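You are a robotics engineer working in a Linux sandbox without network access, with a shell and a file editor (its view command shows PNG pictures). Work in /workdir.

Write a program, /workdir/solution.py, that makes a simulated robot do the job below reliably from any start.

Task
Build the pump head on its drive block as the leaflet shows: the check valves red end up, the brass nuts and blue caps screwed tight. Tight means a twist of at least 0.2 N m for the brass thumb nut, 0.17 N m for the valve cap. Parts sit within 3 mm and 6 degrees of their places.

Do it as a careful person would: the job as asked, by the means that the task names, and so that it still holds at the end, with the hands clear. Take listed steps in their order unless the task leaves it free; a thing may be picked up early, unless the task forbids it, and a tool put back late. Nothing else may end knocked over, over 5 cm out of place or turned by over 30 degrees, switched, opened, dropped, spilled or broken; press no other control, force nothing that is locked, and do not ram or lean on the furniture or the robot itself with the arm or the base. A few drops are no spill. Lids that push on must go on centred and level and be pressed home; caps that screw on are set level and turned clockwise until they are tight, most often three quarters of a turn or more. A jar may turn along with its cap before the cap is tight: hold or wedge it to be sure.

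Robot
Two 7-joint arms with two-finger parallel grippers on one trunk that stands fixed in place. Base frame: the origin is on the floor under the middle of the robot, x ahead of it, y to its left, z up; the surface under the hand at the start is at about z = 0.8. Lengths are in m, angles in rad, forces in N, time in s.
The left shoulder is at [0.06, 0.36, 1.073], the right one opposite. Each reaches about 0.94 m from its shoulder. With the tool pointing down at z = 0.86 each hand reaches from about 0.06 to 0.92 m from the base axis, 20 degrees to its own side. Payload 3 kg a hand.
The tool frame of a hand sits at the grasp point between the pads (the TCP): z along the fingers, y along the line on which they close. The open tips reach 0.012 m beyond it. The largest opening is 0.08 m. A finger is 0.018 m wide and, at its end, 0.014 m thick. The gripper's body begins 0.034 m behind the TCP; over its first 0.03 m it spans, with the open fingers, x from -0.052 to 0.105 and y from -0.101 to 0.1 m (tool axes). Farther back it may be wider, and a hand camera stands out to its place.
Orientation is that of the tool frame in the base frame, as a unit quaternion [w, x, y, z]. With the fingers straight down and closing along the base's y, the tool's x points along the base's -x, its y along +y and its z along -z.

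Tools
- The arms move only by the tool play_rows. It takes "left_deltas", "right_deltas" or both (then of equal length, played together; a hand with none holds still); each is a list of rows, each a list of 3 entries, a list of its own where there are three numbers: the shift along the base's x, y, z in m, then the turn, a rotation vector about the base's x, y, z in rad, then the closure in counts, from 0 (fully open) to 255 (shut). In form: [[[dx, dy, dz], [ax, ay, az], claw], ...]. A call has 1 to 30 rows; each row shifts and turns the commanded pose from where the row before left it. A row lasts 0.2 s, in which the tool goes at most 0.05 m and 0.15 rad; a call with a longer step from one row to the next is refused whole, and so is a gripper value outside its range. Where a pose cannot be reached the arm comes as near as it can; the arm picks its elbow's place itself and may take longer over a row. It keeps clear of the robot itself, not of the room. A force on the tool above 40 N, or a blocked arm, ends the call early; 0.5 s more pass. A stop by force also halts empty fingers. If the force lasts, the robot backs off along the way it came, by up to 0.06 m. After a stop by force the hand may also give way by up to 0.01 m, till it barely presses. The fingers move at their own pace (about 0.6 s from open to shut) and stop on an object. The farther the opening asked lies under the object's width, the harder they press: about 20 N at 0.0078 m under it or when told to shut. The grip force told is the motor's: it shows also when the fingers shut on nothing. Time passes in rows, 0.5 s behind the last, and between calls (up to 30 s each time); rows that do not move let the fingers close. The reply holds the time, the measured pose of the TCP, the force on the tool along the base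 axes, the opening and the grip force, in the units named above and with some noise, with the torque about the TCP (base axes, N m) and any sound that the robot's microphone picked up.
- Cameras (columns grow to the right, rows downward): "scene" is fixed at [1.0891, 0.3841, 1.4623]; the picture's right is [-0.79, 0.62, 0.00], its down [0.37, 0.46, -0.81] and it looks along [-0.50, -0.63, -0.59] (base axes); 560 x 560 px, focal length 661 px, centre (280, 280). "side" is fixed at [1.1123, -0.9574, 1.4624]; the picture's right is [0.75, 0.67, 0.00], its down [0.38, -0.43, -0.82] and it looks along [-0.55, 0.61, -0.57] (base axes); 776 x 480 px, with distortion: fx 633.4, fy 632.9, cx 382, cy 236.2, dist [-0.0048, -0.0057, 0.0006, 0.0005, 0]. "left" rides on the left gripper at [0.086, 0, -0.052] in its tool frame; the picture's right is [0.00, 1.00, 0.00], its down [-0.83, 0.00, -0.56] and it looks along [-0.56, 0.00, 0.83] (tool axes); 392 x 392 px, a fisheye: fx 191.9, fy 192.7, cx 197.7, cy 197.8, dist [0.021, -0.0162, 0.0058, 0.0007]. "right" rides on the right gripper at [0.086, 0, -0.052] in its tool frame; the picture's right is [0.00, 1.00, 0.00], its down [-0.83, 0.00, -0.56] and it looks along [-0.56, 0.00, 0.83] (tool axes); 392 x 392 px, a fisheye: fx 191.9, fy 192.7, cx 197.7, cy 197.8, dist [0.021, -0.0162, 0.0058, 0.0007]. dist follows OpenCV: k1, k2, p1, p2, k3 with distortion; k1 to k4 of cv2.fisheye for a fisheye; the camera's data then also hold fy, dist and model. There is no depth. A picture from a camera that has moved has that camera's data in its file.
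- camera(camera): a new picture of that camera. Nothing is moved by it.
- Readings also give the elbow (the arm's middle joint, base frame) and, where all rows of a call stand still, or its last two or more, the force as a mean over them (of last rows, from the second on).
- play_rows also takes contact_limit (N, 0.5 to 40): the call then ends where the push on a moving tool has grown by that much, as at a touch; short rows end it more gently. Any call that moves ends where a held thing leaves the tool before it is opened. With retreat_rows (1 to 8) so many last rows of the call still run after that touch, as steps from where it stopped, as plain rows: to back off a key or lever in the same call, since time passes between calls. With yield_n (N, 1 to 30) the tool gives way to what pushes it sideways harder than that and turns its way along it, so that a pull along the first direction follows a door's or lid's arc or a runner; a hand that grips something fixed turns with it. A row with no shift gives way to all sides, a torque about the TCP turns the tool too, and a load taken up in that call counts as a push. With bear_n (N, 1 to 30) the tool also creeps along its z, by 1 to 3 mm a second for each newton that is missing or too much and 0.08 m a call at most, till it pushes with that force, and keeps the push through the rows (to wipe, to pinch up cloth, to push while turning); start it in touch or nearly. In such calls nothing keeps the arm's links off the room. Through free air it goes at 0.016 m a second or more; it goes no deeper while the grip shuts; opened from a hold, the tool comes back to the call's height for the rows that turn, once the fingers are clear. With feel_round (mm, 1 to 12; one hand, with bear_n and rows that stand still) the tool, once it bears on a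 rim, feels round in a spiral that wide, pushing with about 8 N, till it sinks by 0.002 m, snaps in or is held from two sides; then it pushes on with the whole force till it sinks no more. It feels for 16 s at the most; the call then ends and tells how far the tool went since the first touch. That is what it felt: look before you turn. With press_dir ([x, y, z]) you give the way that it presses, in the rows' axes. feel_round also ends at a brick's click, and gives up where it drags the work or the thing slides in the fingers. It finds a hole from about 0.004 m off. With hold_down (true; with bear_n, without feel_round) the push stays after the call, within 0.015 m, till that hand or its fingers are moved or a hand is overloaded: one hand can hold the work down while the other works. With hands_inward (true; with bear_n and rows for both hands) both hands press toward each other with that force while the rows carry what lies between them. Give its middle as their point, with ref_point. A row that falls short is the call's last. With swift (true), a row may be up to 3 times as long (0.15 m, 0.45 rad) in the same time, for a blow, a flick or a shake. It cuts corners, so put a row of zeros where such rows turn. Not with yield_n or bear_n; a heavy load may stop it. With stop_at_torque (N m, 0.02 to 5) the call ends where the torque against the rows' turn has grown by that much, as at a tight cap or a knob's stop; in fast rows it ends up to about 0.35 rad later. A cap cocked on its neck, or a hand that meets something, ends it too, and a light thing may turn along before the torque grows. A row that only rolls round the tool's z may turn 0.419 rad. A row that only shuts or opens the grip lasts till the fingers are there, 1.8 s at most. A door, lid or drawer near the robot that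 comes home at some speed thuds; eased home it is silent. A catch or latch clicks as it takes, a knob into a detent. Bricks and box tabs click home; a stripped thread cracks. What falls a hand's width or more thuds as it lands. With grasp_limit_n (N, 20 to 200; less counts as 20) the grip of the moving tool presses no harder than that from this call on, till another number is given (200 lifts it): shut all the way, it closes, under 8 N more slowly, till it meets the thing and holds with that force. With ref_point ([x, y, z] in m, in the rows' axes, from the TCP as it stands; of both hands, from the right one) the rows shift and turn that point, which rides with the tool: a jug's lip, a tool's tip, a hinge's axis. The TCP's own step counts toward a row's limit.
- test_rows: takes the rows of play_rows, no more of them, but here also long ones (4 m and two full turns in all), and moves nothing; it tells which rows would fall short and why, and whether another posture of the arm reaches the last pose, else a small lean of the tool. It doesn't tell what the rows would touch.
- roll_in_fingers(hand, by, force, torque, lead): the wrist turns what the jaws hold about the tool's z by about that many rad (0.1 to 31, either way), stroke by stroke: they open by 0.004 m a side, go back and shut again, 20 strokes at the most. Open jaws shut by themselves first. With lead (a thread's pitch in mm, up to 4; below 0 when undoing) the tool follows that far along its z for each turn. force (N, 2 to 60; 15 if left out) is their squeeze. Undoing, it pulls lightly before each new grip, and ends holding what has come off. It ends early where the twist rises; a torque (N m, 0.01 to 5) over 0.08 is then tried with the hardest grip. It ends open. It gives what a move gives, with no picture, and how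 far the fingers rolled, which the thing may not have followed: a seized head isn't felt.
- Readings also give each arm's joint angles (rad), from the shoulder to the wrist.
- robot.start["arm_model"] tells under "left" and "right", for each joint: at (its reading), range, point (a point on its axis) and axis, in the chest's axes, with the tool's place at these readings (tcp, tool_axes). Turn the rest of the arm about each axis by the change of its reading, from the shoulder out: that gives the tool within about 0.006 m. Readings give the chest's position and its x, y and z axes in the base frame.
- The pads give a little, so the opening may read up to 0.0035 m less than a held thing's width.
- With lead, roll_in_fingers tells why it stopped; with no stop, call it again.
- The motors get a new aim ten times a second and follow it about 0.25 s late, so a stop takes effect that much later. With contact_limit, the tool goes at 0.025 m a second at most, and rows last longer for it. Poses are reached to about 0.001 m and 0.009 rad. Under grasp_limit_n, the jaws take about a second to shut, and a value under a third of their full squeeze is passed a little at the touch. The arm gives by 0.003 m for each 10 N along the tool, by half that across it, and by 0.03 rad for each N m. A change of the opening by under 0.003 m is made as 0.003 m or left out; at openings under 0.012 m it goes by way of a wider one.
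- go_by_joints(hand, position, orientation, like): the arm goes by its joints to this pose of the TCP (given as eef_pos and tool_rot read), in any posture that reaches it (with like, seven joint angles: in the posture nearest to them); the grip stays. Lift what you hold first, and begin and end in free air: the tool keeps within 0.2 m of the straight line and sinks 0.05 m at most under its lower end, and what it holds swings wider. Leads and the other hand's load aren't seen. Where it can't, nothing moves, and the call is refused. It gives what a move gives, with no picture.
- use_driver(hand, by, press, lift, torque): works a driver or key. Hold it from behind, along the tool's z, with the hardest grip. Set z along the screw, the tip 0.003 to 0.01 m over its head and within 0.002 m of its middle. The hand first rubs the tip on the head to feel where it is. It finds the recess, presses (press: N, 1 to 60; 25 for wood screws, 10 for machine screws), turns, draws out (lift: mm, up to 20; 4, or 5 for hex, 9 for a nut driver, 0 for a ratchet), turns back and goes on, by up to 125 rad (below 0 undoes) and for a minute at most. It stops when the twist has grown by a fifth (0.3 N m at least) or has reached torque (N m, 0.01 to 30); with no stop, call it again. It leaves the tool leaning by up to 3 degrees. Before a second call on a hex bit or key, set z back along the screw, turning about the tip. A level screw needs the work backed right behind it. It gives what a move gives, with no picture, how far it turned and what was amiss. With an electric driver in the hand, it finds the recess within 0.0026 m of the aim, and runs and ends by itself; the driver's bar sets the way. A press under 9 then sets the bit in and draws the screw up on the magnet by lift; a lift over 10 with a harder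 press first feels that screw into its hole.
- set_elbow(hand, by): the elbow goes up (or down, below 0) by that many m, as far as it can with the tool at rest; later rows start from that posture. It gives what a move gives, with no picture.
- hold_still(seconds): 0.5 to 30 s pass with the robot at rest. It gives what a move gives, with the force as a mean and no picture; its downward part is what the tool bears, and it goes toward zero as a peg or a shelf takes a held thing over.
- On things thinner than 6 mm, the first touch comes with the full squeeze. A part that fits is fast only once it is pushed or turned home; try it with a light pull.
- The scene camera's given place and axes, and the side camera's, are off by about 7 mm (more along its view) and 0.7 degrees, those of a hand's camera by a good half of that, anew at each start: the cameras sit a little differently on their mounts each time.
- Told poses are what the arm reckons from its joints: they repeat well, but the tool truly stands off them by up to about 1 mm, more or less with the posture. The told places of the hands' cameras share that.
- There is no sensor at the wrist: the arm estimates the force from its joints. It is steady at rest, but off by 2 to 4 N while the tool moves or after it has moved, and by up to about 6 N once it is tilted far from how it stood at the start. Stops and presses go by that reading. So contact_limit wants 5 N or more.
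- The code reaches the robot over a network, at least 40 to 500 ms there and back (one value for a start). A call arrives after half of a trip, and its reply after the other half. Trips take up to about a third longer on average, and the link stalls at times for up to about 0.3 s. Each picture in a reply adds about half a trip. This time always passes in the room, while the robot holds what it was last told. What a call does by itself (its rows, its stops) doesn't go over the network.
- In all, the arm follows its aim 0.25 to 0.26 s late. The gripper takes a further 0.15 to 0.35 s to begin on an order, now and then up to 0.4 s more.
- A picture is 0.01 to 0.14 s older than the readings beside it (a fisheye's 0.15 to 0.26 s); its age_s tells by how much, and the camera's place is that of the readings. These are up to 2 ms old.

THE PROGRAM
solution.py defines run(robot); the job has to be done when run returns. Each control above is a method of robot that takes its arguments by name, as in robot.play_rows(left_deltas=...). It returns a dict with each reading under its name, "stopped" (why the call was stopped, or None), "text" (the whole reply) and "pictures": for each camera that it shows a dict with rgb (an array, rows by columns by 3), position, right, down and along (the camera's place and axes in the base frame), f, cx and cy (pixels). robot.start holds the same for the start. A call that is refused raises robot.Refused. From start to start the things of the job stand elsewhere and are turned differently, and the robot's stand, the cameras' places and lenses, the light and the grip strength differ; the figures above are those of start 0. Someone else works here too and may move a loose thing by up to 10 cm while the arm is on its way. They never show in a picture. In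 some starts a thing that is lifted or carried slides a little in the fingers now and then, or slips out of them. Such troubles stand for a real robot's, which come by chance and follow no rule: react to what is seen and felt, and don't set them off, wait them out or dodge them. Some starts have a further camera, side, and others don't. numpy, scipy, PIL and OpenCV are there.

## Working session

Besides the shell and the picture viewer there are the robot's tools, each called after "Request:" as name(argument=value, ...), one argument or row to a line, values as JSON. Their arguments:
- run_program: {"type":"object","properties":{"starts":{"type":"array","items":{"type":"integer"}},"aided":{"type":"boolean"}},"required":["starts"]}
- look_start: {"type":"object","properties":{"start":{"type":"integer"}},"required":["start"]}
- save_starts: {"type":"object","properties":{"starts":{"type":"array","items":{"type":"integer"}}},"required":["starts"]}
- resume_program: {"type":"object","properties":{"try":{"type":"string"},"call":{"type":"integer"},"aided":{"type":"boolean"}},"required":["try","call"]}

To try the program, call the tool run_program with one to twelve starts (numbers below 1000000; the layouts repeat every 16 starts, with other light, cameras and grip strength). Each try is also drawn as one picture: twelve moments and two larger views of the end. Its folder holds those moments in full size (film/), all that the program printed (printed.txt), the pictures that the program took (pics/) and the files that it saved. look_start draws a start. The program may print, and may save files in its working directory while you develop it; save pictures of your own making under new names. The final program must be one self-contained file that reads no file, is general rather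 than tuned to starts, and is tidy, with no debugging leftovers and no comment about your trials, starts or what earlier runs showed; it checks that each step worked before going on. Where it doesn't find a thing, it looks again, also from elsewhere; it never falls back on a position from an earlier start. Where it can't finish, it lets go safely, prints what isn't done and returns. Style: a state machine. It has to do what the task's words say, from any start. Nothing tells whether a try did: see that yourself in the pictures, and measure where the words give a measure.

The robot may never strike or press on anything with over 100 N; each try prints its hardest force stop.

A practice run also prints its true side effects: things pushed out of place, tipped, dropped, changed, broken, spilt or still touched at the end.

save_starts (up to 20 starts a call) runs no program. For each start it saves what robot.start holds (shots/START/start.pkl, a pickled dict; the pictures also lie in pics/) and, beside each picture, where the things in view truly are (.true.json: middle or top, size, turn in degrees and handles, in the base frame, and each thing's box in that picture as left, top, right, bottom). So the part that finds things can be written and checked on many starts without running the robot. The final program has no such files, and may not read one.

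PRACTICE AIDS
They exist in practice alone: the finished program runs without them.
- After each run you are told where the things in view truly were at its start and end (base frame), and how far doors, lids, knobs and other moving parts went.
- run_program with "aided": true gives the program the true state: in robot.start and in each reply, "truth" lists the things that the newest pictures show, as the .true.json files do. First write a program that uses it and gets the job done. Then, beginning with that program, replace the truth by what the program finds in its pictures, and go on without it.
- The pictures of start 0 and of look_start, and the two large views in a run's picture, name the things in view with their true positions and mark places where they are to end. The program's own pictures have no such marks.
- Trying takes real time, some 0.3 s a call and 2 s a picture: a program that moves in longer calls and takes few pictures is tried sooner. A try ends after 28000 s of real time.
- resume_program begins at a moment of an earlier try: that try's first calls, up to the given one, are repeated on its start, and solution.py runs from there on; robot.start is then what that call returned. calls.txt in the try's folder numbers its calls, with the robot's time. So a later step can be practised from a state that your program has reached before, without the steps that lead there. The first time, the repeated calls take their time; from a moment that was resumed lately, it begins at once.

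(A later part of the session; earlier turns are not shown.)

```bash
cd /workdir; cat src/50_plan.py
```

```text
# ---------------------------------------------------------------------------- planning

# How each kind of part is gripped and fitted, in the leaflet's order.  `width` lies between the
# pads and `grip` is the height of the grasp point over the part's foot.  The finger tips can
# press on it at the height `top`, standing `tips` apart.  `places` lie along the block, on the
# `base` part.  The foot meets the base at the height `entry`, slides in as far as `stop` and
# ends at `seat`; a threaded part gets there along its `pitch`, and has to take a `twist`.
Fitting = namedtuple("Fitting", "shape width grip top tips places base entry stop seat pitch twist",
                     defaults=(0, 0))
BORES, STUDS = (-BORE_X, BORE_X), (-STUD_X, STUD_X)
FITTINGS = (
    Fitting(PISTON, 0.0138, 0.037, 0.066, 0.0, BORES, BLOCK, 0.05, 0.036, 0.026),
    Fitting(PLATE, 0.032, 0.022, 0.018, 0.013, (0,), BLOCK, 0.105, 0.0525, 0.05),
    Fitting(SEAL, 0.0138, 0.0138, 0.0088, 0.008, BORES, PLATE, 0.092, 0.069, 0.068),
    Fitting(HEAD, 0.032, 0.022, 0.028, 0.013, (0,), BLOCK, 0.105, 0.068, 0.068),
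    Fitting(NUT, 0.0256, 0.016, 0.017, 0.016, STUDS, BLOCK, 0.105, 0.1018, 0.096, 0.001, 0.2),
    Fitting(VALVE, 0.0098, 0.026, 0.024, 0.0, BORES, HEAD, 0.11, 0.098, 0.096),
    Fitting(CAP, 0.0226, 0.024, 0.026, 0.013, BORES, HEAD, 0.12, 0.1084, 0.104, 0.0015, 0.17),
    Fitting(LINK, 0.063, 0.025, 0.0248, 0.055, (0,), HEAD, 0.13, 0.127, 0.122))
# From what tilt off a resting pose, and from what height, a part that is let go settles in it.
LEEWAY = {PISTON: (0.16, 0.002), PLATE: (0.9, 0.01), SEAL: (0.6, 0.01), HEAD: (0.6, 0.032),
          NUT: (0.4, 0.008), VALVE: (0.2, 0.003), CAP: (0.35, 0.004), LINK: (0.09, 0.002)}
LEANS = (0.0, 0.2, -0.2, 0.35, -0.35, 0.48, -0.48, -0.53, 0.58, -0.58, 0.7, 0.8, 0.9)
OFF_CENTRE = {PLATE: (0, 0.008, 0.02, 0.035), HEAD: (0, 0.006, 0.012)}  # where else pads may take them
PLATE_EDGES = (-0.011, 0.011)  # held by its upper edge, a plate on its side can be tipped over
MOST_LEAN = 1.42
LEANING = tuple((lean, 0.0) for lean in (*LEANS, 1.15, 1.35))
SLANTS = tuple(itertools.product(LEANS, (0.0, 0.12, -0.12, 0.24, -0.24)))
PLUMB, NEAR_PLUMB = ((0.0, 0.0),), ((0.0, 0.0), (0.2, 0.0), (-0.2, 0.0))
ALL_ROUND = np.arange(24) * math.tau / 24
PLAY = 0.017  # how much wider than a part the fingers open
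SNUG_PLAY = 0.007
PAD = 0.007  # how far beyond the grasp point the pads take hold
TIPS = 0.012  # how far the finger tips reach beyond it
SKIM = 0.0018  # how close the hand may come to what a part rests on
PLUG_WIDTH, PORT_WIDTH, ROD_WIDTH = 0.013, 0.0158, 0.005
PINCH_OPENING = 0.05
OUTERMOST = 0.9  # how far to the side the leaflet's middle may be slid
STROKE = 3.0  # the most that the wrist turns in one go

# How to go about a grasp: the gap to keep from things, how much wider than the part to open, how
# far beside the pads' middle the part may lie, and whether they may close on it at any angle.
Manner = namedtuple("Manner", "gap play offsets skew")
ROOMY = Manner(0.003, PLAY, (0,), False)
SNUG = Manner(0.0008, SNUG_PLAY, (0, 0.003, -0.003, 0.006, -0.006), False)
SKEW = Manner(0.0015, SNUG_PLAY, (0, 0.004, -0.004), True)
Grasp = namedtuple("Grasp", "cost arm stance hold width opening skew")
Spot = namedtuple("Spot", "pose stance")  # where a part comes to rest, and where the hand lets go


def near(cloud, point, distance):
    return cloud[norm(cloud[:, :2] - point[:2]) < distance]


def turns_of(part):
    """The turns about its axis that leave a part looking the same."""
    if abs(part.pose[2, 2]) < 0.99:
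        return np.zeros(1)
    return ALL_ROUND if part.shape.is_round else np.array([0, math.pi])


def no_worse(part):
    """The tilts at which a part may be laid down, the most upright first."""
    return [tilt for tilt in (0.0, LYING, OVERTURNED) if tilt < part.tilt + 0.4]


def over_floor(stance, opening, floor=BENCH):
    """The stance, raised if the hand would otherwise touch the floor."""
    return raised(stance, max(0.0, floor + SKIM - hand_floor(stance, opening)))


def handles(fitting, tilt):
    """Where a part can be gripped squarely: the pads' middle, the line on which they close, and the width."""
    shape, width, level = fitting.shape, fitting.width, fitting.grip - PAD
    lines = heading(ALL_ROUND)
    if shape is LINK:
        yield from (((0, 0, z), line, width) for z in (level, level + 0.004) for line in lines[::12])
        yield from (((x, 0, level), line, PLUG_WIDTH) for x in BORES for line in lines)
        return
    if shape is HEAD and 0.6 < tilt < 2.4:
        yield from (((x, 0, 0.0415), line, PORT_WIDTH) for x in BORES for line in lines[::12])
    length = shape.height if shape.is_round else shape.solids[0].high[2]
    across = [(length - level if tilt > 2.8 else level, width)]
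    if shape is PISTON and tilt > 0.6:
        across += [(0.012, width), (0.056, ROD_WIDTH)]
    for x in {sign * x for x in OFF_CENTRE.get(shape, [0]) for sign in BOTH}:
        yield from (((x, 0, z), line, wide) for z, wide in across
                    for line in (lines if shape.is_round else lines[6::12]))
        yield from (((x, y, length / 2), sign * UP, length)
                    for y in (PLATE_EDGES if shape is PLATE else [0]) for sign in BOTH)


def skew_handles(part):
    """The like for pads that close on a part at any angle, and turn it as they do."""
    for line in heading(ALL_ROUND) @ part.pose[:3, :3]:
        width = np.ptp(part.shape.cloud @ line)
        if width < FULL_OPENING - SNUG_PLAY:
            yield part.shape.middle, line, width


def grasps(arm, part, fitting, slants, manner=ROOMY):
    """The ways in which an arm can reach for a part and grip it, the plainest first.

    Where the pads do not meet the part squarely, they turn it as they close.
    """
    easy, floor, lying = arm.easy_yaw(part.middle), part.floor, abs(part.pose[2, 2]) < 0.8
    offsets = [0] if part.shape in OFF_CENTRE else manner.offsets
    most_slope = 0.45 if part.leans and not part.shape.is_round else 0.132
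    options = []
    for point, line, width in skew_handles(part) if manner.skew else handles(fitting, part.tilt):
        line = part.pose[:3, :3] @ line
        if abs(line[2]) < most_slope:
            yaw = math.atan2(line[1], line[0]) + math.pi / 2
            cost = 15 * math.dist(point, (0, 0, fitting.grip - PAD)) + 0.08 * abs(wrap(yaw - easy))
            for (lean, roll), offset, share in itertools.product(
                    slants, offsets, (0, 0.6) if abs(line[2]) > 0.132 else (0,)):
                roll -= share * line[2]
                options.append((cost + 15 * abs(offset) + max(lean, -1.5 * lean) + 5 * abs(roll + line[2]),
                                tuple(point), tuple(line), offset, yaw, lean, roll, width))
    for cost, point, line, offset, yaw, lean, roll, width in sorted(options):
        point = apply(part.pose, point) + offset * heading(yaw)
        opening = min(width + manner.play, FULL_OPENING)
        stance = over_floor(backed(stance_at(point, yaw, lean, roll), PAD), opening, floor)
        tool = pose_of(stance)
        tips = apply(tool, [(x, 0, TIPS) for x in (-0.009, 0.009)])[:, 2].min()
        if tips < point[2] - 0.002 or (not lying and tips < floor + part.shape.height - 0.004):
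            tool = nudged(tool, turn=np.cross(tool[:3, 1], line), about=apply(tool, (0, 0, PAD)))
            yield Grasp(cost, arm, stance, inverse(tool) @ part.pose, width, opening, manner.skew)


def is_free(grasp, cloud, gap):
    """Whether the arm can come down into a grasp, with so much to spare."""
    arm, stance = grasp.arm, grasp.stance
    if arm.spare_reach(stance) < gap or arm.spare_reach(raised(stance, 0.07)) < gap:
        return False
    cloud = cloud[cloud[:, 2] > hand_floor(stance, grasp.opening) - SKIM + 0.0005]
    return all(arm.room(raised(stance, by), cloud, grasp.opening, False) > gap
               for by in (0, 0.02, 0.04, 0.06))


def tippings(part, tool, tilt, slack):
    """The turns that bring a part to a tilt or, the later ones, short of it by up to the slack.

    A long part that lies upside down can't be rolled over so near the bench; it is stood on its end.
    """
    hinges, whole = [unit(np.cross(UP, part.pose[:3, 2]))], tilt - part.tilt
    if part.tilt > 2.8 and tilt == LYING:
        if not part.shape.is_round:
            return [unit(np.cross(end, UP)) * math.acos(end[2]) for end in np.outer(BOTH, part.pose[:3, 0])]
        hinges = np.outer(BOTH, tool[:3, 1])
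    angles = whole - math.copysign(1, whole) * np.linspace(0, 0 if part.is_on_end else min(slack, abs(whole)), 12)
    return [angle * hinge for angle in angles for hinge in hinges]


def way_to_lay(shape, grasp, tilt, care=1.0):
    """How to tip a gripped part and let it go on the bench, for it to settle at a tilt.

    Only the share `care` of the part's leeway is used.  Returns a Spot, or None.
    """
    tool = pose_of(grasp.stance)
    part = Thing(shape, tool @ grasp.hold)
    if part.tilt - tilt > 2.6:
        return None
    slack, fall = care * np.array(LEEWAY[shape])
    if part.tilt > 2.8 and tilt == LYING and not shape.is_round:
        fall = 0.001
    turns = Rotation.from_rotvec(tippings(part, tool, tilt, slack))
    ups = turns.inv().apply(UP).T
    lowest = (part.cloud() @ ups).min(0)
    drops = lowest + SKIM - (apply(tool, hand_corners(grasp.opening)) @ ups).min(0)
    for best in np.flatnonzero((drops < fall) & (tool[:3, 2] @ ups < -math.cos(MOST_LEAN)))[:1]:
        move = nudged(np.eye(4), turn=turns[best].as_rotvec(), about=part.middle * [1, 1, 0])
        move[2, 3] = BENCH + max(drops[best], 0.0) - lowest[best]
        return Spot(Thing(shape, move @ part.pose).resting(tilt).pose, stance_of(move @ tool))
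    return None


def placings(arm, part, hold, cloud, opening, rise, yaw, gap=0.002):
    """The turns about its axis in which a held part can be put at its pose, those near `yaw` first."""
    stances = {turn: stance_of(part.pose @ upright(0, 0, 0, turn) @ inverse(hold)) for turn in turns_of(part)}
    for turn in sorted(stances, key=lambda t: abs(wrap(stances[t][3] - yaw))):
        way = [raised(stances[turn], by) for by in (0, rise / 3, rise)]
        if (all(arm.spare_reach(stance) > gap for stance in way)
                and all(arm.room(stance, cloud, opening, False) > gap for stance in way)):
            yield turn


def side_gap(shape, pose, cloud):
    """The room around a shape that rests on the bench."""
    into = inverse(upright(*pose[:3, 3], yaw_of(pose)))
    own = apply(into @ pose, shape.cloud)[:, :2]
    return box_gap(apply(into, cloud)[:, :2], own.min(0), own.max(0)).min(initial=1.0)


def free_spots(part, builder, cloud, room):
    """Poses on the bench to which a part can be shifted and turned, in the builder's reach.

    The nearest come first, as far as they have `room` around them.
    """
    spots = grid_of(np.arange(0.44, 0.84, 0.02), np.arange(-0.6, 0.61, 0.02), [part.middle[2]])
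    away = norm((spots - builder.shoulder)[:, :2])
    spots = spots[(away > 0.42) & (away < 0.77)]
    gaps = KDTree(cloud[:, :2]).query(spots[:, :2])[0]
    order = np.argsort(norm(spots - part.middle) + 2 * np.maximum(room - gaps, 0))
    count = {1: 12, 2: 6}.get(len(turns_of(part)), 1)
    turns = [(-1) ** k * ((k + 1) // 2) * math.pi / 6 for k in range(count)]
    for spot in spots[order][gaps[order] > 0.04]:
        for turn in turns:
            pose = nudged(part.pose, spot - part.middle, turn * UP, part.middle)
            if side_gap(part.shape, pose, near(cloud, spot, 0.15)) > 0.025:
                yield pose


def clear_sector(arm, stance, sink, cloud, opening):
    """The headings between which the hand can turn on the spot while it sinks by so much."""
    def clear(yaw):
        turned = stance_at(stance[:3], yaw)
        return all(arm.spare_reach(s) > 0.001 and arm.room(s, cloud, opening, False) > 0.0015
                   for s in (turned, raised(turned, -sink)))

    low, high = ([stance[3], *itertools.takewhile(clear, stance[3] + sign * ALL_ROUND[1:])][-1]
                 for sign in BOTH)
    easy = stance[3] + wrap(arm.easy_yaw(stance[:3]) - stance[3])
    middle = min(max(easy, low + STROKE / 2), high - STROKE / 2)
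    return max(low, middle - STROKE / 2), min(high, middle + STROKE / 2)


def tracks(part, toward, cloud):
    """The straight ways on which a part can slide into the open, those toward a point first."""
    cloud = near(cloud[cloud[:, 2] > part.floor + 0.002], part.middle, 0.25)
    options = []
    for length, turn in grid_of((0.09, 0.07, 0.05), wrap(ALL_ROUND)):
        shifts = np.linspace(0, length, 10)[:, None] * heading(bearing(part.middle, toward) + turn)
        gaps = [side_gap(part.shape, nudged(part.pose, shift), cloud) for shift in shifts]
        if min(gaps) > min(gaps[0] - 0.001, 0.012) and gaps[-1] > 0.012:
            options.append((abs(turn) - 10 * length - 30 * min(gaps[-1], 0.06), shifts))
    return [shifts for _, shifts in sorted(options, key=lambda option: option[0])]


def touching(arm, point, yaw, cloud):
    """The least leaning stance in which the shut finger tips touch a point from above, or None."""
    for lean in np.arange(0.3, 0.91, 0.05):
        stance = stance_at(point + 0.004 * heading(yaw), yaw, lean)
        stance = raised(stance, point[2] - hand_floor(stance, 0.0))
        if (min(arm.spare_reach(raised(stance, by)) for by in (-0.004, 0.06)) > 0.002
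                and min(arm.room(raised(stance, by), cloud, 0.0) for by in (0, 0.03)) > 0.003):
            return stance
    return None


def drag_ways(arm, part, cloud):
    """The rows of stances in which the finger tips can draw a part along by its top."""
    body = part.shape.solids[0]
    points = apply(part.pose @ body.place, body.cloud())
    top = np.append(points.mean(0)[:2], points[:, 2].max())
    yaws = bearing(arm.shoulder, top) + np.array(sorted(wrap(ALL_ROUND), key=abs))
    yaws = [yaw for yaw in yaws if touching(arm, top, yaw, cloud) is not None]
    for shifts, yaw in itertools.product(tracks(part, arm.shoulder, cloud)[:12], yaws):
        way = [touching(arm, top + shift, yaw, cloud) for shift in shifts]
        if all(stance is not None for stance in way):
            yield way[:1] + [stance for a, b in zip(way, way[1:]) for stance in between(a, b, 0.005)]


def leaflet_track(home, offset):
    """The leaflet's pose when slid outward by so much: square to the bench, along its near edge."""
    share = min(1.0, offset / 0.2)
    askew = wrap(2 * yaw_of(home) - math.pi) / 2
    return nudged(home, (-0.05 * share, math.copysign(offset, home[1, 3]), 0), -share * askew * UP)


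def leaflet_way(arm, leaflet, home, offset, cloud):
    """The stances in which a hand that pinches the leaflet's inner edge slides it to an offset."""
    sheet = LEAFLET.solids[0]
    inner = -math.copysign(1, home[1, 0] * home[1, 3])
    offsets = np.linspace(abs(leaflet.pose[1, 3] - home[1, 3]), min(offset, OUTERMOST - abs(home[1, 3])), 21)
    poses = [leaflet.pose] + [leaflet_track(home, by) for by in offsets[1:]]
    for slant, up, flip in grid_of((0.35, 0.5, 0.15), (-0.02, 0.01, -0.05, 0.04, 0.07), (1, -1)):
        fingers, closing = np.array([-inner * math.cos(slant), -math.sin(slant), 0]), flip * inner * UP
        pinch = frame((inner * (sheet.high[0] - 0.008), up, sheet.low[2] / 2))
        pinch[:3, :3] = np.column_stack([np.cross(closing, fingers), closing, fingers])
        way = [stance_of(pose @ sheet.place @ pinch) for pose in poses]
        if all(arm.spare_reach(stance) > 0.004 and arm.room(stance, cloud, PINCH_OPENING) > 0.012
               and hand_floor(stance, PINCH_OPENING) > BENCH + 0.012
               for stance in way + [backed(way[0], 0.05), backed(way[-1], 0.05)]):
            return way
    raise Trouble("the leaflet cannot be slid along")
```

```bash
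cd /workdir; sed -n 1,420p src/60_job.py
```

```text
# ---------------------------------------------------------------------------- the job

ON_BLOCK = np.array([0.0006, 0.0006, 0.0004, 0.001, 0.001, 0.007])
SEATED = np.array([0.001, 0.001, 0.003, 0.002, 0.002, 0.01])
IN_HAND = np.array([0.0002, 0.0006, 0.0002, 0.002, 0.004, 0.003])
SLID = np.array([0.0003, 0.0006, 0.002, 0.002, 0.004, 0.003])
SWUNG = np.array([0.0003, 0.0006, 0.002, 0.002, 0.05, 0.003])
TURNED = np.array([0.0006, 0.0005, 0.002, 0.05, 0.002, 0.05])  # along the link's own axes
BASE_PLAY = 0.0005
UNSEEN_SLIDE = 0.0035  # how far a part may have slid down in the fingers without it showing
OVERHEAD = 0.13
ASIDE = 0.4  # how far the leaflet is slid out of the way
GENTLE_GRIP = 20  # the pads then slip on a part that is tight, rather than turn the block along
MOST_TRIES, MOST_ROUNDS = 24, 6

# Places of the left camera over the bench (mirrored for the right one), high up and lower down.
HIGH_LOOKS = ((0.45, 0.5, math.pi), (0.45, 0.15, math.pi), (0.72, 0.15, -1.57), (0.72, 0.5, -1.57))
LOW_LOOKS = ((0.48, 0.1), (0.66, 0.1), (0.85, 0.1), (0.85, 0.33), (0.66, 0.33), (0.48, 0.33),
             (0.52, 0.56), (0.78, 0.56))
# Looks at the block: heading against the way out from the shoulder, lean, slant and distance.
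BLOCK_LOOKS = ((-1.57, 0, 0.55, 0.17), (3.14, 0, 0.55, 0.17), (3.14, 0.4, 0, 0.17),
               (3.14, -0.3, 0.8, 0.2), (1.57, 0, 0, 0.14), (1.57, 0, 0.55, 0.17))


def find_slide(shape, hold, down, views):
    """The pose that best explains the views, of a part that may have slid down between the pads.

    A part that is not round may also have swung about them.
    """
    finds = []
    for by, swing in grid_of((0.002, 0.005, 0.008), (0,) if shape.is_round else (-0.12, 0, 0.12)):
        thing = Thing(shape, nudged(hold, by * down, (0, swing, 0), PAD * UP))
        fit([thing], views, SLID if shape.is_round else SWUNG, 4)
        finds.append(Find(support(thing, views), thing))
    return ranked(finds)[0]


def find_turn(hold, views):
    """How far the link has turned about its own upright, between pads that hold it end to end."""
    finds = []
    for by, turn in grid_of((0, 0.003), (-0.1, 0, 0.1)):
        thing = Thing(LINK, nudged(hold, by * UP) @ upright(0, 0, 0, turn))
        fit([thing], views, TURNED, 4, axes=hold[:3, :3])
        finds.append(Find(support(thing, views), thing))
    return yaw_of(inverse(hold) @ ranked(finds)[0].thing.pose)


def find_placed(fitting, seat, views, blockers):
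    """The best find of a part on its way down to its seat, or on it; rated 0 if it is out of line."""
    guesses = grid_of(np.arange(0, fitting.entry - fitting.seat - 0.002, 0.0025),
                      (0, -0.13, 0.13) if fitting.shape is LINK else (0,))
    merit, found = ranked(try_guess(fitting.shape, nudged(seat, by * UP, turn * UP), views, blockers, SEATED, 5.0)
                          for by, turn in guesses)[0]
    *aside, proud = (found.pose - seat)[:3, 3]
    in_line = norm(aside) < 0.003 and proud > -0.002 and norm(turn_between(seat, found.pose)) < 0.06
    return Find(merit * in_line, found)


class Job:
    """The state machine.  Each state is a method that returns the next state."""

    def __init__(self, robot):
        self.robot = robot
        readings = dict(robot.start)
        self.arms = [Arm(robot, side, readings) for side in ("left", "right")]
        self.arm = self.builder = None
        self.scene = Scene()
        self.survey_views = []
        self.steps = [(fitting, x) for fitting in FITTINGS for x in fitting.places]
        self.fitting = self.x = self.part = self.grasp = self.spot = self.turn = self.facing = None
        self.origin = self.lost_at = self.leaflet_home = None
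        self.offset = np.zeros(3)
        self.gaps, self.failures, self.abandoned, self.handy = [], [], [], {}
        self.tries = 0

    def run(self):
        state = self.survey
        while state:
            self.scene.least = max(FAINT, SEEN - 0.01 * self.tries)
            try:
                state = state()
            except Exception as trouble:
                note("error", trouble)
                print(f"{state.__name__}: {trouble}")
                self.tries += 1
                state = self.recover
            if state and self.tries > MOST_TRIES:
                state = self.abandon if self.steps and self.builder else self.finish

    # Where things belong

    def place_at(self, height, turn=0.0):
        """The pose of the present part over its place, with its foot so high on the block."""
        return nudged(self.scene.block.pose @ upright(self.x, 0, height, turn), self.offset)

    def holding_at(self, pose):
        return stance_of(pose @ inverse(self.arm.hold))

    def foot_height(self):
        return self.part.pose[2, 3] - self.scene.block.pose[2, 3]

    # Looking

    def nearest_arm(self, point):
        return min(self.arms, key=lambda arm: norm(arm.shoulder - point))

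    def use(self, arm):
        """Makes this the working arm, with the other one out of its way."""
        if self.arm not in (arm, None):
            self.park(self.arm)
        self.arm = arm

    def park(self, arm):
        side = math.copysign(0.55, arm.shoulder[1])
        arm.travel(stance_at((0.46, side, HIGH + 0.04), math.pi), self.scene.cloud())

    def look_at(self, target, yaw=None, lean=0.3, slant=0.0, distance=0.24):
        """A view of a point, from as near to the wish as the arm can get; none if it can't."""
        arm, cloud = self.arm, self.scene.cloud()
        wish = (arm.stance[3], lean, slant, distance, 0.1) if yaw is None else (yaw, lean, slant, distance)
        stance = arm.viewpoint(target, cloud, *wish)
        return [arm.look()] if stance is not None and arm.try_travel(stance, cloud) else []

    def views_about(self, stance):
        """Views from both sides of a stance and then from the stance itself, where the arm ends."""
        arm, cloud = self.arm, self.scene.cloud()
        higher = (raised(stance, by) for by in np.arange(0, HIGH - stance[2], 0.005))
        stance = next((s for s in higher if arm.is_clear(s, cloud, 0.011, 0.012) and arm.spare_reach(s) > 0.001),
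                      stance)
        ahead, aside = heading(stance[3] + np.array([0, math.pi / 2]))
        views = []
        for a, b, c in ((-0.06, 0.04, 0), (-0.06, -0.04, 0), (-0.06, 0, 0.02), (0, 0.06, 0),
                        (0, -0.06, 0), (0.04, 0.04, 0), (0.04, -0.04, 0), (0, 0, 0.05)):
            other = np.append(stance[:3] + a * ahead + b * aside + c * UP, stance[3:])
            if len(views) < 2 and arm.can_take(other, cloud) and arm.try_travel(other, cloud):
                views.append(self.look())
        arm.travel(stance, cloud)
        return views + [self.look()]

    def look(self):
        """A view from where the arm stands, with a check on any load."""
        view = self.arm.look()
        if self.arm.held:
            self.check_hold(view)
        return view

    def has_width(self):
        """Whether the fingers stand as far apart as the planned grasp needs."""
        return self.arm.grips and (self.grasp.skew or abs(self.arm.opening - self.grasp.width) < 0.0035)

    def check_hold(self, view):
        """Makes sure that the part is still in the fingers, and follows it if it has turned or slid."""
        arm, shape = self.arm, self.part.shape
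        if not self.has_width():
            raise Trouble(f"the {shape.name} is not in the fingers")
        views = [view.in_hand()]
        turn = find_turn(arm.hold, views) if shape is LINK and arm.opening > 2 * BORE_X else 0.0
        if abs(turn) > 0.02:
            print(f"the {shape.name} has turned in the fingers")
            arm.take(self.part, arm.hold @ upright(0, 0, 0, turn))
        kept = Thing(shape, arm.hold)
        fit([kept], views, IN_HAND, reach=3)
        note("hold", kept, views)
        merit, slid = find_slide(shape, arm.hold, -arm.pose[2, :3], views)
        note("slide", merit, slid, kept, views)
        if merit < support(kept, views) + 0.1 or norm(slid.cloud() - kept.cloud()).max() < 0.0015:
            return kept.pose
        print(f"the {shape.name} has slid in the fingers")
        arm.take(self.part, slid.pose)
        return slid.pose

    def lose(self, thing):
        print(f"the {thing.shape.name} is not where it was")
        self.lost_at = thing.middle
        self.tries += 1
        return self.search

    # Planning

    def ways_to_fit(self, hold, gap=0.002):
        fitting, builder = self.fitting, self.builder
        return placings(builder, Thing(fitting.shape, self.place_at(fitting.stop)), hold,
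                        self.scene.cloud(self.part), fitting.width + 0.009, OVERHEAD - fitting.stop,
                        builder.easy_yaw(self.scene.block.middle), gap)

    def is_cramped(self):
        """Whether the builder's elbow would come close to the leaflet, with the hand at the present place."""
        point = self.place_at(self.fitting.seat + self.fitting.grip)[:3, 3]
        elbow = self.builder.posture(pose_of(stance_at(point, 0.0)))[1]
        return norm(self.scene.leaflet.cloud() - elbow).min() < ELBOW_RADIUS + 0.02

    @contextlib.contextmanager
    def trying(self, stance):
        """Notes a stance as failed, unless the hand gets through with it."""
        self.failures.append(stance)
        yield
        self.failures.pop()

    def has_failed(self, stance):
        """Whether the hand has already failed to get into much the same stance."""
        return any(norm(stance[:3] - other[:3]) < 0.05 and norm(wrap(stance[3:] - other[3:])) < 0.1
                   for other in self.failures)

    def direct_grasp(self, part, cloud, slants, gap):
        """The plainest grasp from which the builder can fit a standing part, or None."""
        for grasp in grasps(self.builder, part, self.fitting, slants) if part.tilt < 0.05 else ():
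            if (grasp.cost < 0.5 and grasp.width == self.fitting.width and not self.has_failed(grasp.stance)
                    and is_free(grasp, cloud, gap) and next(self.ways_to_fit(grasp.hold), None) is not None):
                return grasp
        return None

    def grasps_to_lay(self, arm, part, cloud, tilt, care, manner):
        """The free grasps from which an arm can lay a part on the bench at a tilt."""
        options = grasps(arm, part, self.fitting, SLANTS if part.tilt < 0.05 else LEANING, manner)
        return (grasp for grasp in options if not self.has_failed(grasp.stance)
                and way_to_lay(part.shape, grasp, tilt, care) and is_free(grasp, cloud, manner.gap))

    def is_handy(self, part, cloud):
        """Whether the builder could fit a part from its pose, or else raise it by a quarter turn."""
        if part.tilt < 0.05:
            return self.direct_grasp(part, cloud, PLUMB, 0.01) is not None
        tilt, key = LYING if part.tilt > 2.8 else 0.0, tuple(part.pose.round(3).flat)
        if key not in self.handy:
            options = self.grasps_to_lay(self.builder, part, cloud, tilt, 1.0, ROOMY._replace(gap=0.01))
            self.handy[key] = any(is_free(grasp, part.cloud(), ROOMY.gap) for grasp in options)
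        return self.handy[key]

    def find_spot(self, grasp, tilt, care=1.0):
        """A handy spot of the bench to which a grasp can bring the part, at a tilt; or None."""
        shape, cloud = self.fitting.shape, self.scene.cloud(self.part)
        way = way_to_lay(shape, grasp, tilt, care)
        if way is None:
            return None
        arm, hold = grasp.arm.holding(self.part, grasp.hold, grasp.width), inverse(pose_of(way.stance)) @ way.pose
        room = 0.07 if tilt == 0 and abs(way.stance[4]) < 0.6 else 0.12
        free = itertools.islice(free_spots(Thing(shape, way.pose), self.builder, cloud, room), 400)
        poses = (pose @ upright(0, 0, 0, turn) for pose in free for turn in itertools.islice(
            placings(arm, Thing(shape, pose), hold, cloud, grasp.width + PLAY, 0.07, grasp.stance[3], 0.008), 1))
        spots = (Spot(pose, stance_of(pose @ inverse(hold))) for pose in itertools.islice(poses, 150))
        handy = (spot for spot in spots
                 if not self.has_failed(spot.stance) and self.is_handy(Thing(shape, spot.pose), cloud))
        return next((spot for spot in itertools.islice(handy, 0, 40, 4)
                     if next(arm.clear_ways(grasp.stance, spot.stance, cloud, 12), None)), None)

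    def plan_shift(self, tilt, care, manner):
        """Looks for a grasp and a spot with which to lay the part down at a tilt.  Tells if it found them."""
        cloud = self.scene.cloud()
        options = [grasp for arm in self.arms for grasp in itertools.islice(
            self.grasps_to_lay(arm, self.part, cloud, tilt, care, manner), 4)]
        for self.grasp in sorted(options, key=lambda g: g.cost + 0.3 * (g.arm is not self.builder)):
            self.spot = self.find_spot(self.grasp, tilt, care)
            if self.spot:
                return True
        return False

    # States: finding the things

    def survey(self):
        """Looks over the bench from high up, for the block and the leaflet."""
        self.arm, self.survey_views = None, []
        for arm in self.arms:
            arm.rise(arm.lifted(arm.stance, HIGH)[2] - arm.stance[2])
            self.park(arm)
        shift = 0.05 * heading(2.4 * self.tries) * bool(self.tries)
        for arm in self.arms:
            self.use(arm)
            side = math.copysign(1, arm.shoulder[1])
            for x, y, yaw in HIGH_LOOKS:
                stance = stance_with_eye(shift + (x, side * y, 0), side * yaw, 0.3)
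                if arm.try_travel(raised(stance, HIGH - stance[2]), NOTHING):
                    self.survey_views.append(arm.look())
        self.scene.find_landmarks(self.survey_views)
        return self.calibrate

    def calibrate(self):
        """Looks at the block from all round with each camera.  The nearer arm measures its pose."""
        block = self.scene.block
        self.survey_views = []
        arms = sorted(self.arms, key=lambda arm: norm(arm.shoulder - block.middle))
        for arm, spread in zip(arms, (FLAT_ON_BENCH, MEASURED)):
            self.use(arm)
            top = apply(block.pose, (0, 0, 0.05))
            outward = bearing(arm.shoulder, top)
            views = [view for yaw, *wish in BLOCK_LOOKS for view in self.look_at(top, outward + yaw, *wish)]
            if len(views) < 3 or not self.scene.calibrate(block, views, spread):
                raise Trouble(f"the {arm.side} camera does not agree with the drive block")
            self.survey_views += views
        self.builder = arms[0]
        return self.sweep

    def sweep(self):
        """Looks over the whole bench from lower down, and takes stock of the parts."""
        views, self.survey_views = self.survey_views, []
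        shift = 0.05 * heading(2.4 * self.tries) * bool(self.tries)
        for arm in sorted(self.arms, key=lambda arm: arm is not self.arm):
            self.use(arm)
            arm.open_wide(self.scene.cloud())
            for x, y in LOW_LOOKS:
                views += self.look_at(shift + (x, math.copysign(y, arm.shoulder[1]), BENCH))
        if self.tries > MOST_TRIES / 2:
            self.scene.illusions.clear()
        self.scene.check_stock(views, WORK_AREA)
        self.scene.take_stock(views, WORK_AREA)
        if self.scene.missing() and self.tries < 2:
            self.tries += 1
            return self.sweep
        return self.choose

    def search(self):
        """Looks around the place where something went astray."""
        centre = np.append(self.lost_at[:2], BENCH)
        if not self.arm.held:
            if norm(centre - self.arm.shoulder) > 0.9:
                self.use(self.nearest_arm(centre))
            self.arm.open_wide(self.scene.cloud())
        views = self.look_at(centre, distance=0.2)
        for angle in np.arange(4) * math.pi / 2 + 0.8 * self.tries:
            views += self.look_at(centre + 0.08 * heading(angle), distance=0.2)
        self.scene.check_stock(views, around(centre, 0.12))
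        self.scene.take_stock(views, around(centre, 0.2))
        return self.choose

    def examine(self):
        """Looks from all round at a part that may have fallen, to be sure of it and of how it lies."""
        part = self.part
        self.use(self.nearest_arm(part.middle))
        self.arm.open_wide(self.scene.cloud())
        views = [view for yaw in yaw_of(part.pose) + ALL_ROUND[::6]
                 for view in self.look_at(part.middle, yaw, 0.0, 0.55, 0.16)]
        self.scene.forget(part)
        known = list(self.scene.things)
        self.scene.take_stock(views, around(part.middle, 0.03 + part.shape.radius))
        found = [thing for thing in self.scene.others(*known) if thing.shape is part.shape]
        for thing in found:
            thing.doubtful = norm(thing.middle - part.middle) > 0.03
        if all(thing.doubtful for thing in found):
            self.scene.illusions.append(part)
            self.tries += 1
        if found:
            return self.choose
        return self.search if self.lost_at is not None and len(self.scene.illusions) % 3 else self.sweep

    # States: fetching a part

    def choose(self):
        """Goes on with the present step, or takes up the next."""
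        if not self.steps:
            return self.return_leaflet if self.leaflet_offset() > 0.02 else self.finish
        if self.arm.held:
            return self.carry
        if self.part and self.part.fitted:
            return self.inspect
        self.fitting, self.x = self.steps[0]
        for self.part in self.loose_parts():
            if self.part.doubtful:
                return self.examine
        if self.loose_parts():
            return self.plan
        print(f"no {self.fitting.shape.name} is known")
        self.scene.astray.add(self.fitting.shape)
        self.tries += 3
        return self.sweep

    def loose_parts(self):
        """The parts of the present kind that are yet to be fitted, the handiest first."""
        loose = [thing for thing in self.scene.all_of(self.fitting.shape) if not thing.fitted]
        return sorted(loose, key=lambda thing: norm(thing.middle - self.scene.block.middle))

    def plan(self):
        """Finds a grasp from which a part can be fitted, else one to stand it up or bring it nearer."""
        cloud, self.spot, self.handy = self.scene.cloud(), None, {}
        in_the_way = norm(self.scene.leaflet.middle - self.builder.shoulder) < 0.55
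        can_yield = in_the_way and self.leaflet_offset() < ASIDE / 2
        if can_yield and self.tries < 3 and self.is_cramped():
            return self.move_leaflet
        for self.part in self.loose_parts():
            self.grasp = self.direct_grasp(self.part, cloud, PLUMB if self.fitting.pitch else NEAR_PLUMB, 0.004)
            if self.grasp:
                return self.approach
        at_ease = Thing(self.fitting.shape, upright(0.6, self.builder.shoulder[1], BENCH))
        if not self.is_handy(at_ease, NOTHING):
            raise Trouble("the hand has no room at the block")
        for self.part in self.loose_parts():
            tilts = no_worse(self.part)
            if can_yield and self.part.tilt > 1.2 and self.is_handy(self.part, self.scene.cloud(self.part)):
                tilts.pop()
            if any(self.plan_shift(tilt, care, manner)
                   for manner in (ROOMY, SNUG) for tilt in tilts for care in (0.4, 1.0)):
                return self.approach
            tilt = min(tilts, key=lambda tilt: abs(tilt - self.part.tilt))
            if self.part.tilt > 0.1 and self.plan_shift(tilt, 1.0, SKEW):
                return self.approach
        return self.move_leaflet if can_yield else self.drag

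    def approach(self):
        """Goes over the part and measures it from close by."""
        self.use(self.grasp.arm)
        self.arm.open_wide(self.scene.cloud())
        part, before = self.part, self.part.pose
        with self.trying(self.grasp.stance):
            views = self.views_about(raised(self.grasp.stance, 0.055))
        if not self.scene.measure(part, views):
            return self.lose(part)
        self.grasp = self.grasp._replace(
            stance=stance_of(part.pose @ inverse(before) @ pose_of(self.grasp.stance)))
        return self.pick

    def pick(self):
        """Grips the part and lifts it."""
        arm, part, (_, _, stance, hold, _, opening, _) = self.arm, self.part, self.grasp
        with self.trying(stance):
            arm.open_to(opening)
            arm.glide(arm.line_to(raised(stance, 0.04)))
            unloaded = arm.push
            if arm.feel_toward(stance, 0.005) > 0.004:
                raise Trouble(f"something is in the way of the {part.shape.name}")
            arm.settle(stance)
            if arm.push > unloaded + 6:
                arm.rise(0.002)
```

```bash
cd /workdir; sed -n 420,790p src/60_job.py
```

```text
                arm.rise(0.002)
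            view = arm.look()
            note("between", part, view)
            if support(part, [view], self.scene.others(), if_hidden=1.0) < 0.08:
                raise Trouble(f"the {part.shape.name} is not between the fingers")
            arm.shut()
            if not self.has_width():
                raise Trouble(f"the fingers did not shut on the {part.shape.name}")
        miss = apply(inverse(pose_of(stance)), arm.pose[:3, 3])
        self.origin = Spot(part.pose, stance)
        arm.take(part, nudged(hold, -miss * [1, 0, 1]))
        arm.rise(0.025)
        arm.hold[1, 3] = self.check_hold(arm.look())[1, 3]
        return self.carry if self.spot is None else self.set_down

    def set_down(self):
        """Puts the part down on its free spot of the bench, feeling for the touch."""
        arm, part, (pose, stance) = self.arm, self.part, self.spot
        with self.trying(stance):
            arm.travel(raised(stance, 0.02), self.scene.cloud())
        opening = min(arm.opening + PLAY, FULL_OPENING)
        arm.feel_toward(over_floor(raised(stance, -0.1), opening), 0.002, 6)
        arm.release(opening)
        part.pose = pose
        back = backed(arm.stance, 0.04)
        if norm(stance[4:]) > 0.3 and min(arm.spare_reach(back), arm.room(back, self.scene.cloud(part), opening)) > 0:
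            arm.glide(arm.line_to(back, 0.005))
        arm.rise(0.05)
        self.tries += 1
        if abs(stance[5]) > 0.3:
            self.lost_at, part.doubtful = part.middle, True
            return self.search
        return self.choose

    def drag(self):
        """Draws a part that no hand can grip nearer or into the open, under the finger tips."""
        part = self.part
        if part.shape in POCKETS and part.tilt < 1:
            raise Trouble(f"no hand can get at the {part.shape.name}")
        self.use(self.nearest_arm(part.middle))
        arm = self.arm
        way = next((way for way in drag_ways(arm, part, self.scene.cloud(part)) if not self.has_failed(way[0])), None)
        if way is None:
            raise Trouble(f"the {part.shape.name} cannot be drawn into the open")
        first, *way = way
        arm.open_wide(self.scene.cloud())
        with self.trying(first):
            if not self.scene.measure(part, self.views_about(raised(first, 0.06))):
                return self.lose(part)
            arm.shut()
            arm.travel(raised(first, 0.015), self.scene.cloud())
        arm.press(12)
        sunk = arm.stance[2] - first[2]
        note("drag", first, way[-1], sunk, arm.push)
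        arm.play([raised(stance, sunk) for stance in way])
        note("dragged", arm.push)
        arm.rise(0.04)
        part.pose = nudged(part.pose, (way[-1] - first)[:3])
        self.lost_at = part.middle
        self.tries += 2
        return self.search

    # States: making way for the elbow

    def leaflet_offset(self):
        if self.leaflet_home is None:
            return 0.0
        return norm((self.scene.leaflet.pose - self.leaflet_home)[:2, 3])

    def locate_leaflet(self):
        leaflet = self.scene.leaflet
        inward = -math.copysign(1, leaflet.middle[1])
        views = [view for x, y, z in ((0.08, 0.2, -0.1), (0.08, 0.05, -0.1), (0.0, 0.2, 0.0))
                 for view in self.look_at(leaflet.middle + (x, inward * y, z), distance=0.33)]
        note("views", views)
        leaflet.pose = find_leaflet(views, around(leaflet.middle, 0.35)).pose

    def slide_leaflet(self, offset):
        """Pinches the leaflet's inner edge, and slides it along the bench to an offset from home."""
        leaflet = self.scene.leaflet
        self.use(self.nearest_arm(leaflet.middle))
        arm = self.arm
        arm.open_wide(self.scene.cloud())
        self.locate_leaflet()
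        if self.leaflet_home is None:
            self.leaflet_home = leaflet.pose
        first, *way = leaflet_way(arm, leaflet, self.leaflet_home, offset, self.scene.cloud(leaflet))
        arm.open_to(PINCH_OPENING)
        arm.travel(backed(first, 0.05), self.scene.cloud())
        if arm.feel_toward(first, 0.005) < 0.004:
            arm.shut()
            hold = inverse(arm.pose) @ leaflet.pose
            note("pinch", first, arm.opening, arm.reading("force"))
            arm.play(way, contact_limit=14)
            note("slid", arm.opening, arm.reading("force"))
            leaflet.pose = arm.pose @ hold
            arm.open_to(PINCH_OPENING)
        arm.glide(arm.line_to(backed(arm.stance, 0.05), 0.01))
        self.locate_leaflet()
        note("leaflet at", leaflet, self.leaflet_offset())

    def move_leaflet(self):
        """Slides the leaflet aside, for the elbow can't stretch over it."""
        self.slide_leaflet(ASIDE)
        self.tries += 1
        return self.plan

    def return_leaflet(self):
        """Slides the leaflet back to where it stood."""
        self.slide_leaflet(0.0)
        self.tries += 2
        return self.choose

    # States: fitting a part

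    def carry(self):
        """Brings the part over its place, and measures the place from there."""
        self.turn = next(self.ways_to_fit(self.arm.hold, 0.0), None)
        if self.turn is None:
            raise Trouble("the hand has no room at the block")
        pose = self.place_at(max(OVERHEAD, self.fitting.entry + 0.022), self.turn)
        stance = self.holding_at(pose)
        askew = 0.0 if self.part.shape.is_round else wrap(4 * (stance[3] - yaw_of(pose))) / 4
        self.facing, self.gaps = stance[3] - askew, []
        return self.insert if self.measure_place(self.views_about(stance)) else self.lose(self.scene.block)

    def measure_place(self, views):
        """Refines the block's pose, and finds where the part's base lies within its play."""
        if not self.scene.measure(self.scene.block, views):
            return False
        base, self.offset = self.scene.all_of(self.fitting.base)[0], np.zeros(3)
        if base.fitted:
            merit, found = try_guess(base.shape, base.pose, views, self.scene.others(base), ON_BLOCK)
            place = self.place_at(self.fitting.seat)[:3, 3]
            shift = (apply(found.pose @ inverse(base.pose), place) - place) * [1, 1, 0]
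            note("offset", merit, shift)
            if merit > SEEN:
                self.offset = unit(shift) * min(norm(shift), BASE_PLAY)
        return True

    def insert(self):
        """Lowers the part onto its place; where it catches on a rim, it feels for the hole."""
        arm, fitting = self.arm, self.fitting
        over, home = (self.holding_at(self.place_at(height, self.turn))
                      for height in (fitting.entry + 0.004, fitting.stop))
        if arm.feel_toward(over, 0.005) > 0.004:
            raise Trouble("something is in the way over the block")
        arm.settle(over)
        hold = arm.hold
        self.look()
        if arm.hold is not hold:
            self.tries += 1
            return self.carry
        arm.feel_toward(home, 0.003)
        note("insert", self.foot_height(), arm.push)
        allowance = 0.0007 if fitting.pitch else 0.0018
        for attempt in itertools.count():
            if self.foot_height() < fitting.stop + allowance:
                return self.let_go
            # Rubbed round on top of the caps, the link would swing in the fingers.
            if attempt == 4 or (fitting.shape is LINK and self.foot_height() > fitting.entry - 0.0008):
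                raise Trouble(f"the {self.part.shape.name} does not go in")
            allowance = UNSEEN_SLIDE if arm.feel_round() else 0.0018
            note("felt", self.foot_height(), arm.push)

    def let_go(self):
        """Leaves the part on its place; a threaded one gets a first turn, so that it takes hold."""
        arm, fitting, part = self.arm, self.fitting, self.part
        if fitting.pitch:
            low, _ = self.sector(arm.stance, 0.0)
            arm.roll_by(np.clip(arm.turn_to(low), -1.2, 0))
            self.facing = arm.stance[3]
        arm.release(fitting.width + 0.009)
        part.pose, part.fitted = self.place_at(fitting.stop, self.turn), True
        part.fast = not fitting.pitch and part.shape is not LINK
        return self.inspect

    def views_of_place(self):
        """Views of the present place by the builder, with its hand empty."""
        self.use(self.builder)
        self.arm.rise(0.03)
        self.arm.open_wide(self.scene.cloud())
        over = self.place_at(self.fitting.seat + self.fitting.grip + 0.05)[:3, 3]
        return self.views_about(stance_at(over, self.facing))

    def inspect(self):
        """Checks by sight how the part sits at its place, and whether it has to go further down."""
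        fitting, part, views = self.fitting, self.part, self.views_of_place()
        if not self.measure_place(views):
            return self.lose(self.scene.block)
        seat = self.place_at(fitting.seat, self.turn)
        merit, found = find_placed(fitting, seat, views, self.scene.others(part))
        note("seated", merit, (found.pose - seat)[:3, 3], views)
        if merit < SEEN:
            part.pose, part.fitted = found.pose, False
            return self.lose(part)
        proud = (found.pose - seat)[2, 3]
        if (proud > 0.002 or not part.fast) and len(self.gaps) < MOST_ROUNDS:
            part.pose = nudged(seat, proud * UP)
            return self.screw if fitting.pitch else self.push_home
        if proud > 0.003:
            raise Trouble(f"the {part.shape.name} does not go down to its seat")
        part.pose = nudged(seat, -self.offset)
        self.steps.pop(0)
        self.part, self.turn, self.failures, self.tries = None, None, [], 0
        return self.choose

    def review(self):
        """Looks whether a part that left the fingers near its place has come down on it."""
        fitting, views = self.fitting, self.views_of_place()
        if not self.measure_place(views):
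            return self.lose(self.scene.block)
        merit, found = find_placed(fitting, self.place_at(fitting.seat, self.turn), views, self.scene.others())
        note("review", merit, found)
        if merit < SEEN:
            return self.search
        found.fitted, self.part = True, found
        self.scene.things.append(found)
        return self.inspect

    def sector(self, stance, sink):
        cloud = self.scene.cloud(self.part)
        return clear_sector(self.arm, stance, sink, cloud, self.fitting.width + SNUG_PLAY)

    def screw(self):
        """Turns the part down its thread, stroke by stroke, and on against its seat."""
        arm, fitting, part = self.arm, self.fitting, self.part
        seated = self.place_at(fitting.seat + fitting.grip)[:3, 3]
        proud = max(0.0, self.foot_height() - fitting.seat)
        to_turn = math.tau * (proud / fitting.pitch + 0.7)
        low, high = self.sector(stance_at(seated + proud * UP, arm.stance[3]), proud)
        note("sector", low, high, seated, proud)
        if high - low < 0.4:
            raise Trouble(f"the hand has no room to turn the {part.shape.name}")
        while to_turn > 0:
            arm.open_to(fitting.width + SNUG_PLAY)
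            arm.roll_to(stance_at(seated + proud * UP, high))
            arm.shut(GENTLE_GRIP)
            if abs(arm.opening - fitting.width) > 0.0035:
                raise Trouble(f"the {part.shape.name} is not on its thread")
            angle = min(high - low, max(to_turn, 0.5))
            sink = min(proud, fitting.pitch * angle / math.tau)
            arm.roll_by(-angle, -sink)
            proud, to_turn = proud - sink, to_turn - angle
            note("stroke", arm.push)
        arm.open_to(fitting.width + SNUG_PLAY)
        return self.tighten

    def bear_on_top(self, yaw, force):
        """Presses the finger tips on the part's top.  Returns the gap that is left to its seat."""
        arm, fitting = self.arm, self.fitting
        seated = self.place_at(fitting.seat + fitting.top + TIPS)[:3, 3]
        over = stance_at(seated + (max(fitting.stop, self.foot_height()) - fitting.seat + 0.003) * UP, yaw)
        arm.rise(max(0.0, over[2] - arm.stance[2]))
        arm.roll_to(raised(over, arm.stance[2] - over[2]))
        arm.open_to(fitting.tips)
        arm.settle(over)
        arm.press(force)
        gap = arm.pose[2, 3] - seated[2]
        if gap < -0.0025:
            raise Trouble(f"the {self.part.shape.name} is not felt where it should be")
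        self.part.pose = self.place_at(fitting.seat + gap, self.turn)
        return gap

    def tighten(self):
        """Twists the part under the finger tips, which pass on more than the pads do.

        It is tight when it takes the twist, and a whole round has brought it no lower.
        """
        arm, fitting = self.arm, self.fitting
        low, high = self.sector(arm.stance, 0.0)
        end = max(low, high - 1.2)
        self.gaps.append(self.bear_on_top(high, 26))
        felt = arm.roll_by(arm.turn_to(end), step=0.07, stop_at_torque=fitting.twist + 0.03)
        note("twist", self.gaps[-1], arm.push, felt)
        if felt:
            self.bear_on_top(high, 26)
            arm.roll_by(arm.turn_to(end), step=0.07)
        note("twisted", arm.push)
        arm.rise(0.02)
        earlier, latest = [math.inf, *self.gaps][-2:]
        self.part.fast = felt and latest < 0.0015 and earlier - latest < 0.0003
        return self.inspect if self.part.fast or len(self.gaps) % 2 == 0 else self.screw

    def push_home(self):
        """Presses the part onto its seat."""
        self.gaps.append(self.bear_on_top(self.arm.stance[3], 32))
        note("push", self.gaps[-1], self.arm.push)
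        self.part.fast = self.gaps[-1] < 0.0015
        return self.inspect

    # States: trouble, and the end

    def recover(self):
        """Gets the hand clear after a setback, puts down what it holds, and looks again."""
        for arm in self.arms:
            arm.aim = arm.pose
        if self.builder is None:
            return self.survey
        arm = self.arm
        if arm.held and arm.grips:
            if not self.has_width():
                # It may hang by its very top.
                top = arm.held.cloud()[:, 2].max() - apply(arm.pose, PAD * UP)[2]
                arm.hold = nudged(arm.hold, -top * arm.pose[2, :3])
            grasp = Grasp(0.0, arm, arm.stance, arm.hold, arm.opening, arm.opening + SNUG_PLAY, False)
            spots = (self.find_spot(grasp, tilt) for tilt in no_worse(arm.held))
            self.spot = next(filter(None, spots), self.origin)
            arm.held.doubtful = self.tries > 3
            return self.set_down
        on_its_way = arm.held is not None and self.turn is not None
        self.back_off()
        if self.part is None:
            return self.sweep
        self.lost_at = self.part.middle
        if on_its_way and norm((self.lost_at - self.place_at(0.0)[:3, 3])[:2]) < 0.06:
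            return self.review
        return self.search

    def back_off(self):
        """Lets go of what the fingers grip, and lifts the hand."""
        arm = self.arm
        if arm.held:
            self.scene.forget(arm.held)
            arm.give_up()
        if arm.grips:
            arm.open_to(arm.opening + 0.009)
        arm.rise(arm.lifted(arm.stance, min(arm.stance[2] + 0.05, HIGH))[2] - arm.stance[2])

    def unload(self):
        """Puts down on the spot whatever the hand still carries, and lifts the hand."""
        arm = self.arm
        if arm.held and arm.grips:
            arm.feel_toward(raised(arm.stance, BENCH - arm.lowest_point(arm.stance)))
        self.back_off()

    def abandon(self):
        """Gives up the steps that are left, with a few tries in hand to tidy up."""
        self.abandoned, self.steps, self.tries = self.steps, [], MOST_TRIES - 6
        self.unload()
        return self.choose

    def finish(self):
        """Takes the hands away, and tells what is not done."""
        self.arm = self.arm or self.arms[0]
        try:
            self.unload()
            self.park(self.arm)
        except (Trouble, self.robot.Refused) as trouble:
            print(f"finish: {trouble}")
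        undone = [f"a {fitting.shape.name} is not fitted" for fitting, _ in self.abandoned + self.steps]
        undone += [f"a {thing.shape.name} was not felt to be fast"
                   for thing in self.scene.things if thing.fitted and not thing.fast]
        if self.leaflet_offset() > 0.02:
            undone.append("the leaflet is not back in its place")
        if undone:
            print("not done:", "; ".join(undone))
        else:
            print("done: all parts are seated, and the nuts and caps took their twist")


def run(robot):
    Job(robot).run()
```

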